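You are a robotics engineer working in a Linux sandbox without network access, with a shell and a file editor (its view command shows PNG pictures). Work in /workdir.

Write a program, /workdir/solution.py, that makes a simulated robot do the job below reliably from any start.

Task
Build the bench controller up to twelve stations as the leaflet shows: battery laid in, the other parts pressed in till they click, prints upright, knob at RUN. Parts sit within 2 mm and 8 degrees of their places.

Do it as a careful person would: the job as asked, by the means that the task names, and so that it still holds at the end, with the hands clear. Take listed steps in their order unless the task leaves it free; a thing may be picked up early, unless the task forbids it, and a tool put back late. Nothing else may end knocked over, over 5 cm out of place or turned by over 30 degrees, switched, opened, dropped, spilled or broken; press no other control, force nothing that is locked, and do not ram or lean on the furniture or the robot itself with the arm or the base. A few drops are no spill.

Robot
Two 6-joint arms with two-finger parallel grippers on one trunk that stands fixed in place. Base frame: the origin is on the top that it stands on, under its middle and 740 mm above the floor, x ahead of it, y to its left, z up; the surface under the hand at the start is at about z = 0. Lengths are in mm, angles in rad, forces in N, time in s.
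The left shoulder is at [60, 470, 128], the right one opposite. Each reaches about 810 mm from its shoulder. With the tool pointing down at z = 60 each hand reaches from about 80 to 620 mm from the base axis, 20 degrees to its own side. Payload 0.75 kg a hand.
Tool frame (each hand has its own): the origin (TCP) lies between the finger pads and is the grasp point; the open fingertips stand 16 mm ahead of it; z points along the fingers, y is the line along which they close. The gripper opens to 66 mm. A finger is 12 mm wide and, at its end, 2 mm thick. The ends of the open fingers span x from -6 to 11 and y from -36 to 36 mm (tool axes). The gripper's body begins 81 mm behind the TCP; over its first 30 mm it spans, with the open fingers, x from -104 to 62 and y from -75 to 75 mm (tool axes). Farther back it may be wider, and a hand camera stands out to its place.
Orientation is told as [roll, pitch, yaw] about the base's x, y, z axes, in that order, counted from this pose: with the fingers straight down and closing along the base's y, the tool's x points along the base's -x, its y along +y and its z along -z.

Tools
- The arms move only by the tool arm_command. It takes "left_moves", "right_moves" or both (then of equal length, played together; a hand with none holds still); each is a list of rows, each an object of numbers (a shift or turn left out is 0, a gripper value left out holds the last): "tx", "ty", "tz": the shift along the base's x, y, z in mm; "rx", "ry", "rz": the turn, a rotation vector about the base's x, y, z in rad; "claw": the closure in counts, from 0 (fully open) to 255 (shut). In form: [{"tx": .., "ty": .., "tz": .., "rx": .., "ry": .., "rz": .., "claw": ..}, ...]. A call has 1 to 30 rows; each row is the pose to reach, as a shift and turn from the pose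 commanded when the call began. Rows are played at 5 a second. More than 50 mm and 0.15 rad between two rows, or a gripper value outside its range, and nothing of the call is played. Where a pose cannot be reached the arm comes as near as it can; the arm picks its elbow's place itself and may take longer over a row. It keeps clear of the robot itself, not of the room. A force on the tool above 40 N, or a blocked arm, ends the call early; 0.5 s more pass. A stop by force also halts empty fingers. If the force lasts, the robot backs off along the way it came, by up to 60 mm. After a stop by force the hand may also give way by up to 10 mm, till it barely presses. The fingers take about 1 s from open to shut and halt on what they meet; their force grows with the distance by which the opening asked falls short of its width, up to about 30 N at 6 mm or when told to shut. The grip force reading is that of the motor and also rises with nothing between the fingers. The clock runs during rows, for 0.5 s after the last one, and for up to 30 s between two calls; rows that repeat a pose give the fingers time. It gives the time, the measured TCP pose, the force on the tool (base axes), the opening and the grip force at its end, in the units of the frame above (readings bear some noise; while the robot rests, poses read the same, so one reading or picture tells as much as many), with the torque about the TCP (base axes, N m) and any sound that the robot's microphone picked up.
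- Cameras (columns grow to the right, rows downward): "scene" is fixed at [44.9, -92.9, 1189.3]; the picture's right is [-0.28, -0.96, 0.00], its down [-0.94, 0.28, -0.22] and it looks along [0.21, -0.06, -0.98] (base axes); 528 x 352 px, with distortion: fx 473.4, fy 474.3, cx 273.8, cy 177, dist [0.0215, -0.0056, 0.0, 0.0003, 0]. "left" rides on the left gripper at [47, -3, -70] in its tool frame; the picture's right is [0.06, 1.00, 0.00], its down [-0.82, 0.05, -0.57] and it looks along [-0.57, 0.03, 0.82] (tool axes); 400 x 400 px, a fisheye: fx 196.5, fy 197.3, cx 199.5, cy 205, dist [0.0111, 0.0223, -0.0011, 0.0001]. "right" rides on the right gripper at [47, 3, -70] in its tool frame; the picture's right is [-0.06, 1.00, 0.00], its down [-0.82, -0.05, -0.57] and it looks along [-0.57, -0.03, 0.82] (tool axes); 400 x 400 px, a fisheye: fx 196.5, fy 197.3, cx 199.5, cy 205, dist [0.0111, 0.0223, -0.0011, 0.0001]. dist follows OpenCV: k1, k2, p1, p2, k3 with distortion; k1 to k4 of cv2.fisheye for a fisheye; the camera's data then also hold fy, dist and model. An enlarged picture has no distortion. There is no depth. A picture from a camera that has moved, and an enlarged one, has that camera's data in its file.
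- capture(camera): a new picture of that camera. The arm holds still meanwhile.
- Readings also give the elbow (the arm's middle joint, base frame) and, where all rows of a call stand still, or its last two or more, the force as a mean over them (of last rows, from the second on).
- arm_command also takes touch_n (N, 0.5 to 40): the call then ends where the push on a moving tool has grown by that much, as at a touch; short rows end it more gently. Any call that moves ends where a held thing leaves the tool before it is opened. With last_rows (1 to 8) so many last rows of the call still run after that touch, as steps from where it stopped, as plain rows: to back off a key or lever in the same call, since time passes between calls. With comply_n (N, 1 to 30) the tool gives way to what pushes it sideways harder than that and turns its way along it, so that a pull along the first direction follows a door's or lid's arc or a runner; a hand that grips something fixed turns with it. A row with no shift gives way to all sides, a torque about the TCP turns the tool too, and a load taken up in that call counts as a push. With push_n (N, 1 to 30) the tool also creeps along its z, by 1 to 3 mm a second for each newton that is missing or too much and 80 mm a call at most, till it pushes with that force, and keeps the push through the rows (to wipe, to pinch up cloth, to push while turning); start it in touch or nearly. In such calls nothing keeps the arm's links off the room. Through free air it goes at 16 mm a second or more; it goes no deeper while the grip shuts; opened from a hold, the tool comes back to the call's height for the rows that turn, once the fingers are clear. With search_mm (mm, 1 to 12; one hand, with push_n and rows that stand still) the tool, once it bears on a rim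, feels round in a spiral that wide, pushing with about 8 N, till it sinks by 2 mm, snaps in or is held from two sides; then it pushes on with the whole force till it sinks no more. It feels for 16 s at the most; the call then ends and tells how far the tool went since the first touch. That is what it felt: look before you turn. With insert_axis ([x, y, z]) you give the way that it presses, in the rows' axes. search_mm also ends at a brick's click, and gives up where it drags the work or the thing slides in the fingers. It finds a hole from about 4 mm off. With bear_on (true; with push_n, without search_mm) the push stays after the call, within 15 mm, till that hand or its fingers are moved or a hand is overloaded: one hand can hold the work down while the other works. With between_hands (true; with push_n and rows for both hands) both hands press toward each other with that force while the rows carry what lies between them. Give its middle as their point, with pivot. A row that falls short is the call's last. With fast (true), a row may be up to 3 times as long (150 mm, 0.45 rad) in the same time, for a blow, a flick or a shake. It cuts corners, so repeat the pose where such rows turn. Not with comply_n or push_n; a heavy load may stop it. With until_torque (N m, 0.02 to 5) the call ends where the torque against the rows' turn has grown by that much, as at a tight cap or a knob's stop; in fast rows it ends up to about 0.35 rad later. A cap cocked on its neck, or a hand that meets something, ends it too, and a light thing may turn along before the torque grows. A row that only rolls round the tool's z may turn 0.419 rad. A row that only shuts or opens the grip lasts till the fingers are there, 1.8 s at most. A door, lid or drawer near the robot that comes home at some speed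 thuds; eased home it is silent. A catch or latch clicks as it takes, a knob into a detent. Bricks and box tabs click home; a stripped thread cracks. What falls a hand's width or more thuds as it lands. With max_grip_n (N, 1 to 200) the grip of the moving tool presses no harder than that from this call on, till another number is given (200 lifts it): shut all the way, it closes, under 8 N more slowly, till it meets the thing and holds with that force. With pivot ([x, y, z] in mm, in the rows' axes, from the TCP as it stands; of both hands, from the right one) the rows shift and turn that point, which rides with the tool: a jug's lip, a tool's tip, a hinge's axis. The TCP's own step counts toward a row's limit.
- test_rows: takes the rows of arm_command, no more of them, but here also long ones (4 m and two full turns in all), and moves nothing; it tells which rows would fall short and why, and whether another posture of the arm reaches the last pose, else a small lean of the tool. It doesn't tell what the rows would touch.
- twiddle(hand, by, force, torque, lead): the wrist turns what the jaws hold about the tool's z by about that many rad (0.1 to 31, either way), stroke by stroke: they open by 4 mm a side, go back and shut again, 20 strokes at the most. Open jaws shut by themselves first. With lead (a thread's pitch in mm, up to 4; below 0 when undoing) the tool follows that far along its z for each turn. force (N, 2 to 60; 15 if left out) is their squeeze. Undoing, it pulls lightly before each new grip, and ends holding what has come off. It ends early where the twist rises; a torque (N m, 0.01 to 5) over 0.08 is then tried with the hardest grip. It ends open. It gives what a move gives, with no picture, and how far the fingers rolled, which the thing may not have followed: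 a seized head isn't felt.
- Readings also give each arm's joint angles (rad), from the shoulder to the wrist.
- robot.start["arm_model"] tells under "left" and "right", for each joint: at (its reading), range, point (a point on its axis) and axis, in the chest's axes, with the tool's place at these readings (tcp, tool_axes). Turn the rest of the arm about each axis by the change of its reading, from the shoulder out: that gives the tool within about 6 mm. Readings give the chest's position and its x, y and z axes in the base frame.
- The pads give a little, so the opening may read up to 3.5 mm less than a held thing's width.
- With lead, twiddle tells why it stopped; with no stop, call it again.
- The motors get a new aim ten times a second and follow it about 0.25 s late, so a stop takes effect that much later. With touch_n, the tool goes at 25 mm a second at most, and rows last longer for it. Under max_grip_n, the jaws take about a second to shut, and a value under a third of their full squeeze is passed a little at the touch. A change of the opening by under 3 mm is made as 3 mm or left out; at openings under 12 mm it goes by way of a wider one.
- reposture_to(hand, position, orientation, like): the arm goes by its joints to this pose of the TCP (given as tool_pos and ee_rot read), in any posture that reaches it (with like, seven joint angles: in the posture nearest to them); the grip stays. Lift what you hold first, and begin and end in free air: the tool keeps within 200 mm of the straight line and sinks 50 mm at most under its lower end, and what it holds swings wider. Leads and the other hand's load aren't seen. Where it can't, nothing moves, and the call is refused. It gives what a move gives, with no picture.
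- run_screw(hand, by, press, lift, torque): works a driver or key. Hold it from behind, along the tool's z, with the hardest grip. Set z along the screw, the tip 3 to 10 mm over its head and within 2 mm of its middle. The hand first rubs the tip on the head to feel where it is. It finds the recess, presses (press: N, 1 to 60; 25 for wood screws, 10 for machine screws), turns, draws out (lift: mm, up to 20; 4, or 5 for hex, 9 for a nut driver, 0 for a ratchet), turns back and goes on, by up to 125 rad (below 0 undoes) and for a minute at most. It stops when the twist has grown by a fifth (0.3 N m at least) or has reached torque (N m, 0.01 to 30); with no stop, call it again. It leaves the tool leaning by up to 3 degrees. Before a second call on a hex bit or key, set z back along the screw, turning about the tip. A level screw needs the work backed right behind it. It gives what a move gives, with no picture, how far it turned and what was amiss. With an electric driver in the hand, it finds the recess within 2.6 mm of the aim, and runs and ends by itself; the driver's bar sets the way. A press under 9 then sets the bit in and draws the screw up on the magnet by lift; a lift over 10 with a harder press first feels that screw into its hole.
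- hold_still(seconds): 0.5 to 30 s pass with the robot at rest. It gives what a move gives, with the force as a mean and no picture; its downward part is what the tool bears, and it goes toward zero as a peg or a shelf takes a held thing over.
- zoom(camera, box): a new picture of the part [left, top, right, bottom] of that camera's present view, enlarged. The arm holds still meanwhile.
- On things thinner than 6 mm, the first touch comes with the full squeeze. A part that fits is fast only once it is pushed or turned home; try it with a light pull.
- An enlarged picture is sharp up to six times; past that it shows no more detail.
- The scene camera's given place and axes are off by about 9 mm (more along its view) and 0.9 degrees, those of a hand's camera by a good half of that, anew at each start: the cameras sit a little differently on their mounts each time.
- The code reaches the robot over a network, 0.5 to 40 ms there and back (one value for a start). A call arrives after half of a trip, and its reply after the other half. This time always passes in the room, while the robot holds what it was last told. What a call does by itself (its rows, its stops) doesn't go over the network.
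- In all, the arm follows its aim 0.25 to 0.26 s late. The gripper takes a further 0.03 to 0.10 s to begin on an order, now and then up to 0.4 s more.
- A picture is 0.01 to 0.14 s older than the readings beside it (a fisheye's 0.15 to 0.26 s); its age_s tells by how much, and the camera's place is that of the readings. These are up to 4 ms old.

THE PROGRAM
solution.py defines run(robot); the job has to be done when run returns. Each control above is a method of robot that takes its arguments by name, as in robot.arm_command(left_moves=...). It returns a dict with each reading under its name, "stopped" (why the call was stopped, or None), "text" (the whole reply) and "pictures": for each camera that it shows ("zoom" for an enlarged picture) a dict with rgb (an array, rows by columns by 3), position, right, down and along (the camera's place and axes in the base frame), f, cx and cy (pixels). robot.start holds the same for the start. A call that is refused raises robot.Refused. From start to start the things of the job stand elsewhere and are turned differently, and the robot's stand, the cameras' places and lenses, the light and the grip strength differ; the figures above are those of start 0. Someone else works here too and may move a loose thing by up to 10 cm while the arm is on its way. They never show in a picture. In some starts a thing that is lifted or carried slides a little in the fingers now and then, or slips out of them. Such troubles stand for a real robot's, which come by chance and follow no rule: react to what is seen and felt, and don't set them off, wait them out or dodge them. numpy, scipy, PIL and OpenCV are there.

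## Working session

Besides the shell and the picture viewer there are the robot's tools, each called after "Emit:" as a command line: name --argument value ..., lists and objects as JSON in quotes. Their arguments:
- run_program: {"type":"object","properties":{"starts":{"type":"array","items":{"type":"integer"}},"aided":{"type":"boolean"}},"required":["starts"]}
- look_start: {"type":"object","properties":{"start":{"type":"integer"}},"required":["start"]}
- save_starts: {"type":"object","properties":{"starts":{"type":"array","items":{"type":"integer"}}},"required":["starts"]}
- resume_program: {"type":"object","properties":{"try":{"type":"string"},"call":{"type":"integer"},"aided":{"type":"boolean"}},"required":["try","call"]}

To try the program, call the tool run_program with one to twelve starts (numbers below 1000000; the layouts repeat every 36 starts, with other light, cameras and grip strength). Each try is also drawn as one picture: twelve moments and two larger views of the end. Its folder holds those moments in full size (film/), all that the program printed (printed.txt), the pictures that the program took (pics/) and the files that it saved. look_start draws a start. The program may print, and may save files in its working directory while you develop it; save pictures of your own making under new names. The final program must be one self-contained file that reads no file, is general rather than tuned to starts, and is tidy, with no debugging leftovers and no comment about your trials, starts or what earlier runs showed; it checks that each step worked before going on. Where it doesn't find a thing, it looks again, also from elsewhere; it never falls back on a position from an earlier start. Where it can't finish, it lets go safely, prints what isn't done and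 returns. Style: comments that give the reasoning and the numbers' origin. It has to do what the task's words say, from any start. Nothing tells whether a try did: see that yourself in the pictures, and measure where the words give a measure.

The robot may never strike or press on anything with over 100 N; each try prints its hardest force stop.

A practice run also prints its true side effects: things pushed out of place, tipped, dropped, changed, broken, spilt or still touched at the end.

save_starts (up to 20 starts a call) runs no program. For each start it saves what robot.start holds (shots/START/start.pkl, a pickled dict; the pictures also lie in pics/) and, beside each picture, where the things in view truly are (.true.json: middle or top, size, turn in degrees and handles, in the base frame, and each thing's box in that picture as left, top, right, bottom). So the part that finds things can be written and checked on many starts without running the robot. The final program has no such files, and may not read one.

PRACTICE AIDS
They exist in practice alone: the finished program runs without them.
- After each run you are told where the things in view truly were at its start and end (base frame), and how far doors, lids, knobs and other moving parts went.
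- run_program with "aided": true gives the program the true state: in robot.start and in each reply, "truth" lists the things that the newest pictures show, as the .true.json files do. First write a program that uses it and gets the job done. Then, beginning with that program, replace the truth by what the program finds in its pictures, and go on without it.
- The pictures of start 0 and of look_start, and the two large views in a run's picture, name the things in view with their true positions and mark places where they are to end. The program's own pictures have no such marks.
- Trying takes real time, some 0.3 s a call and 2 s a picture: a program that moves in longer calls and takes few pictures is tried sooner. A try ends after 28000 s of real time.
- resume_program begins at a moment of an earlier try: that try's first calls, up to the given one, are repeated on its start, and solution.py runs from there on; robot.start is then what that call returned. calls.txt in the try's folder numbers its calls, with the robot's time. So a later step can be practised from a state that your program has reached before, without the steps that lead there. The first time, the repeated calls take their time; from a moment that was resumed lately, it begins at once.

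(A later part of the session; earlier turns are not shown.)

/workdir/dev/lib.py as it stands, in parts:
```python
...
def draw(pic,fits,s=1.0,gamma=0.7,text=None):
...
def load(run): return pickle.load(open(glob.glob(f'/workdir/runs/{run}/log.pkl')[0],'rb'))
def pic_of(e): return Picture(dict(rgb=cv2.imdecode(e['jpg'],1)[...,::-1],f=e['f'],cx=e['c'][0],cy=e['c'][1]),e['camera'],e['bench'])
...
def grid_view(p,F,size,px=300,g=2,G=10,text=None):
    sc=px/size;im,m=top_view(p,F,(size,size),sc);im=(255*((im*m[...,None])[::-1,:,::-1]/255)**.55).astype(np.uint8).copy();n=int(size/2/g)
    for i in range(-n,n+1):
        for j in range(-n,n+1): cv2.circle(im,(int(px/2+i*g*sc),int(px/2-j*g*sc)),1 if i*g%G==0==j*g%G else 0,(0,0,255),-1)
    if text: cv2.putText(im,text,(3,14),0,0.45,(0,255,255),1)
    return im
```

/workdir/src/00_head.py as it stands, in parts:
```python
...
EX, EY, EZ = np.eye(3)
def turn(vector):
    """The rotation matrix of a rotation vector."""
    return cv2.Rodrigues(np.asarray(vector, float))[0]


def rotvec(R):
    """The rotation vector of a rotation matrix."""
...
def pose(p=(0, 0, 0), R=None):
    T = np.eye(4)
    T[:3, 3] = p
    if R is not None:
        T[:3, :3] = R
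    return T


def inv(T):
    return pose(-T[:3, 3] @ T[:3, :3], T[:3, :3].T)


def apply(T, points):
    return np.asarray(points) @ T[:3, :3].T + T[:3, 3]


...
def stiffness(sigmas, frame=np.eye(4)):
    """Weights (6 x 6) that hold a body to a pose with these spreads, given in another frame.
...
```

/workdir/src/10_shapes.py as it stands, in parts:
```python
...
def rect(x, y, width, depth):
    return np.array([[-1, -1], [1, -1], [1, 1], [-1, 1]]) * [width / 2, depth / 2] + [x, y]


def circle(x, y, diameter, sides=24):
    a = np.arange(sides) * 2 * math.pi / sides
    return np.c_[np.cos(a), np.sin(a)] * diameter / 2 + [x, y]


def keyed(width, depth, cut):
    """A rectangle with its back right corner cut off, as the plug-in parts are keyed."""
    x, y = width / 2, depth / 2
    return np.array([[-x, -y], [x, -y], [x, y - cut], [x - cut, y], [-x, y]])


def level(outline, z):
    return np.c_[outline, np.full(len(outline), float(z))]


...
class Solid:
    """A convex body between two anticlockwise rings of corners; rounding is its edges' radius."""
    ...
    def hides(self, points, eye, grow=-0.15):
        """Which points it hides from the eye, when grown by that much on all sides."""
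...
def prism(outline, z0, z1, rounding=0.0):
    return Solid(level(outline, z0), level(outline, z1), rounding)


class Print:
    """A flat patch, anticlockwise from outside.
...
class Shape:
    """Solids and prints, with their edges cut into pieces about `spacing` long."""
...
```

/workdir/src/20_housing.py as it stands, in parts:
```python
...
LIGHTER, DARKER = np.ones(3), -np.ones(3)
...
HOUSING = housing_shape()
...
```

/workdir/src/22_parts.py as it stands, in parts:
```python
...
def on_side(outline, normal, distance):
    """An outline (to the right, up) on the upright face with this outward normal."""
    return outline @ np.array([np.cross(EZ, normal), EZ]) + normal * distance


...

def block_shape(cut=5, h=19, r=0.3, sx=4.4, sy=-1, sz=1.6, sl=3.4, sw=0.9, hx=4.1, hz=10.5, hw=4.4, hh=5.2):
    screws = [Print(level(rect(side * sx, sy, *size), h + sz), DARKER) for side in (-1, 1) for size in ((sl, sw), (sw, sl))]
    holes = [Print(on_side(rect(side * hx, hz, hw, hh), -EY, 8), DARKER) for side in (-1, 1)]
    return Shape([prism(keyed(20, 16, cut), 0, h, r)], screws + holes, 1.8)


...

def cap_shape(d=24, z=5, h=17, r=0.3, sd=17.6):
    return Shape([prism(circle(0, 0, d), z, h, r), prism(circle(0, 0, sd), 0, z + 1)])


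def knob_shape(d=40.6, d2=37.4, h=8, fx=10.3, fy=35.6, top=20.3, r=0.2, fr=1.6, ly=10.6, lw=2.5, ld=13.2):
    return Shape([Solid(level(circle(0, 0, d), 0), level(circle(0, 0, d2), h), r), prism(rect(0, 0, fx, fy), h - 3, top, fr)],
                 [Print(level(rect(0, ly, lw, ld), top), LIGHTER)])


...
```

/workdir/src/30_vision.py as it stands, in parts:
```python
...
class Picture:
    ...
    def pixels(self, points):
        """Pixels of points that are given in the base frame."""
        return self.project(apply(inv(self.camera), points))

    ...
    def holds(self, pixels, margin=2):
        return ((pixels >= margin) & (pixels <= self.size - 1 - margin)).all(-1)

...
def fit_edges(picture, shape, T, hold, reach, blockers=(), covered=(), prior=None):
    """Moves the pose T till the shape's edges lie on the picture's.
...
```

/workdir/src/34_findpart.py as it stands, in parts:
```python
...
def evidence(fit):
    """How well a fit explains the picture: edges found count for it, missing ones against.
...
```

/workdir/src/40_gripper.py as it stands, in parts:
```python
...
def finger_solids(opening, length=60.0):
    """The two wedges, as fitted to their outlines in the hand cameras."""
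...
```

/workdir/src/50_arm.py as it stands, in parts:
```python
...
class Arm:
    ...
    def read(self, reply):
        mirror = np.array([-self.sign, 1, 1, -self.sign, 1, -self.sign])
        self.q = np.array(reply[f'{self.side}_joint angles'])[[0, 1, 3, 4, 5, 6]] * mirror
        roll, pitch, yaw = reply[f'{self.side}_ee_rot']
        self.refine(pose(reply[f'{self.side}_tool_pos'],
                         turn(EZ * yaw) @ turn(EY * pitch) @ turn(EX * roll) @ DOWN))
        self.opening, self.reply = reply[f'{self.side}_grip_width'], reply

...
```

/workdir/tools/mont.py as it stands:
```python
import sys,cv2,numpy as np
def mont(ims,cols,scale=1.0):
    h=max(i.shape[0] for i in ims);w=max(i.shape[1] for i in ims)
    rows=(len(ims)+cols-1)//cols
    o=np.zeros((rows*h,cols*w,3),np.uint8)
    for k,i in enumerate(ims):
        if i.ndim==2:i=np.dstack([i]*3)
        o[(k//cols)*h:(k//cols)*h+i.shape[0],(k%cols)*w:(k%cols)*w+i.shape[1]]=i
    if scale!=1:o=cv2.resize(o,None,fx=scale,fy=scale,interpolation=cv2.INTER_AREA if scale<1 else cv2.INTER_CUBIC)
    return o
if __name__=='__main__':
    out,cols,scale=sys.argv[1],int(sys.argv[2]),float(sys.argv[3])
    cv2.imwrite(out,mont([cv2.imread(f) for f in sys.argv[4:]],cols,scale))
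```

View /workdir/tmp/m.png

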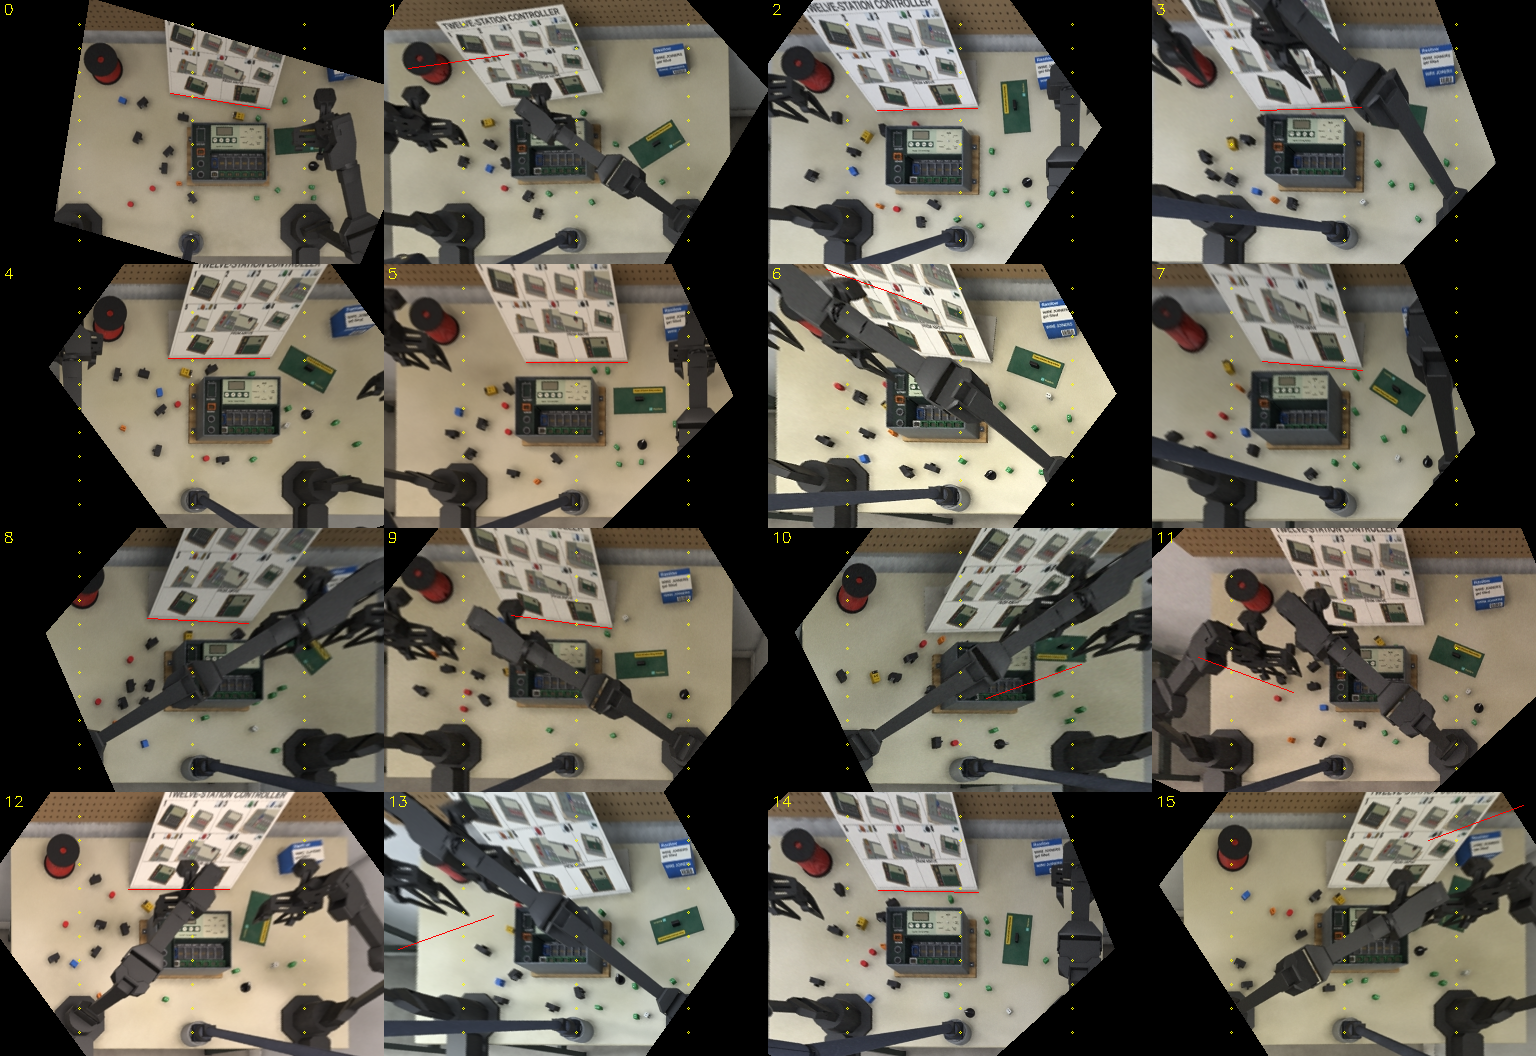

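```bash
cd /workdir && python - <<'EOF'
import re
s=open('src/22_parts.py').read()
def rep(name,new):
    global s
    s=re.sub(r'def %s\(.*?\n\n\n'%name,lambda m:new+'\n\n\n',s,flags=re.S)
rep('block_shape','''def block_shape(cut=5, h=19, r=0.3, sx=4.4, sy=-1, sz=1.6, sl=3.4, sw=0.9, hx=4.1, hz=10.5, hw=4.4, hh=5.2, sd=5.6, sh=0.3):
    heads = [Print(level(circle(side * sx, sy, sd, 10), h + sh), np.zeros(3)) for side in (-1, 1)]
    holes = [Print(on_side(rect(side * hx, hz, hw, hh), -EY, 8), DARKER) for side in (-1, 1)]
    return Shape([prism(keyed(20, 16, cut), 0, h, r)], heads + holes, 1.8)''')
rep('cap_shape','''def lathe(*rings):
    """A round body from its diameters at rising heights."""
    return [Solid(level(circle(0, 0, d0), z0), level(circle(0, 0, d1), z1))
            for (d0, z0), (d1, z1) in zip(rings, rings[1:]) if z1 > z0]


def cap_shape(d=24, z=5, h=17, h1=16, d2=22, sd=17.6):
    return Shape(lathe((sd, 0), (sd, z + 1), (d, z), (d, h1), (d2, h)))''')
rep('knob_shape','''def knob_shape(d=40.2, d2=35.4, h1=4.5, h=8, fx=10.3, fy=35.6, top=20.3, fr=1.6, ly=10.6, lw=2.5, ld=13.2):
    return Shape([*lathe((d, 0), (d, h1), (d2, h)), prism(rect(0, 0, fx, fy), h - 3, top, fr)],
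                 [Print(level(rect(0, ly, lw, ld), top), LIGHTER)])''')
open('src/22_parts.py','w').write(s)
EOF
cat > dev/dims2.py <<'EOF'
exec(open('dev/lib.py').read())
import inspect
def fitdims(fn,V,keys,steps=(.3,.15,.1)):
    P={n:p.default for n,p in inspect.signature(fn).parameters.items()}
    def score(P,reach,upd=False):
        sh=fn(**P);s=0;F=[]
        for v in V:
            p,T,prior,bl,sig=v;f=fit_edges(p,sh,T,stiffness(sig,pose(R=prior[:3,:3])),reach,bl,prior=prior);F.append(f);s+=evidence(f)
            if upd: v[1]=f.T
        return s/len(V),F
    score(P,8,True);print(score(P,3)[0])
    for st in steps:
        for n in keys:
            c=[(score({**P,n:P[n]+j*st},3)[0],P[n]+j*st) for j in (-2,-1,0,1,2)]
            P[n]=round(max(c)[1],2);score(P,4,True)
    s,F=score(P,3);print('%.2f'%s,np.array([f.support for f in F]),P,'z',np.array([f.T[2,3]-v[2][2,3] for f,v in zip(F,V)]),flush=True)
    return [draw(v[0],f,.75) for v,f in zip(V,F)]
def vw(run,ns,z):
    out=[];L=load(run);H=None
    for e in L:
        if e['what']=='housing': H=e['T']
        if 'jpg' in e and e['n'] in ns and e['what']!='housing':
            T=H@e['S'] if 'S' in e else e['T'].copy();held=e['what']=='held'
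            if e['what'] in('part','pre'): T=pose(T[:3,3]*[1,1,0],turn(EZ*rotvec(T)[2]))
            out.append([pic_of(e),T,T,[(s,e['G']) for s in finger_solids(e['opening'],75)],[3,3,2,.01,.01,.1] if held else [3,3,.15,.003,.003,.1]])
    return out
if __name__=='__main__':
    ims=fitdims(cap_shape,vw('013*144',(96,100,105,135,139,143),0),'d z h1 d2'.split())
    ims+=fitdims(knob_shape,vw('013*108',(80,85,93,118,122,126),0),'d d2 h1 h fx fy top fr ly lw ld'.split(),(.4,.3,.15,.1))
    ims+=fitdims(block_shape,vw('012*',(76,83,86,92),0)+vw('013*108',(77,),0),'sd sh sx sy cut'.split())
    cv2.imwrite('tmp/m.png',mont(ims,6,.85))
    L,H=pickle.load(open('tmp/r11.pkl','rb'));P=[pic_of(e) for e in L if e['what']=='housing'][:16];ims=[]
    for c in((165,-110),(-165,-110)):
        X=apply(H,(*c,12));Q=[p for p in P if p.holds(p.pixels(X),15) and not HOUSING.solids[0].hides(np.array([[c[0]*1.08,-120,14.]]),apply(inv(H),p.camera[:3,3]))[0]]
        ims+=[grid_view(p,H@pose((*c,12)),100,300,10,50,str(apply(inv(H),p.camera[:3,3]).round())) for p in Q[:5]]
    cv2.imwrite('tmp/m2.png',mont(ims,5))
EOF
python dev/dims2.py
```

```text
59.09989687073653
59.45 [0.82 0.74 0.82 0.76 0.79 0.79] {'d': 24.0, 'z': 4.85, 'h': 17, 'h1': 15.95, 'd2': 22.0, 'sd': 17.6} z [-0.04 -0.03  1.49 -0.01 -0.19 -0.05]
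27.06356705396676
80.23 [0.71 0.74 0.81 0.74 0.76 0.75] {'d': 41.05, 'd2': 36.1, 'h1': 4.9, 'h': 8.0, 'fx': 10.4, 'fy': 37.5, 'top': 19.9, 'fr': 2.25, 'ly': 10.5, 'lw': 2.5, 'ld': 13.3} z [ 0.17  0.66 -1.15 -0.18 -0.06 -0.37]
11.146638539817113
17.91 [0.67 0.75 0.89 0.89 0.55] {'cut': 5.1, 'h': 19, 'r': 0.3, 'sx': 4.1, 'sy': -1.2, 'sz': 1.6, 'sl': 3.4, 'sw': 0.9, 'hx': 4.1, 'hz': 10.5, 'hw': 4.4, 'hh': 5.2, 'sd': 5.8, 'sh': 0.5} z [-0.04  1.44  0.13  0.93 -0.01]
```

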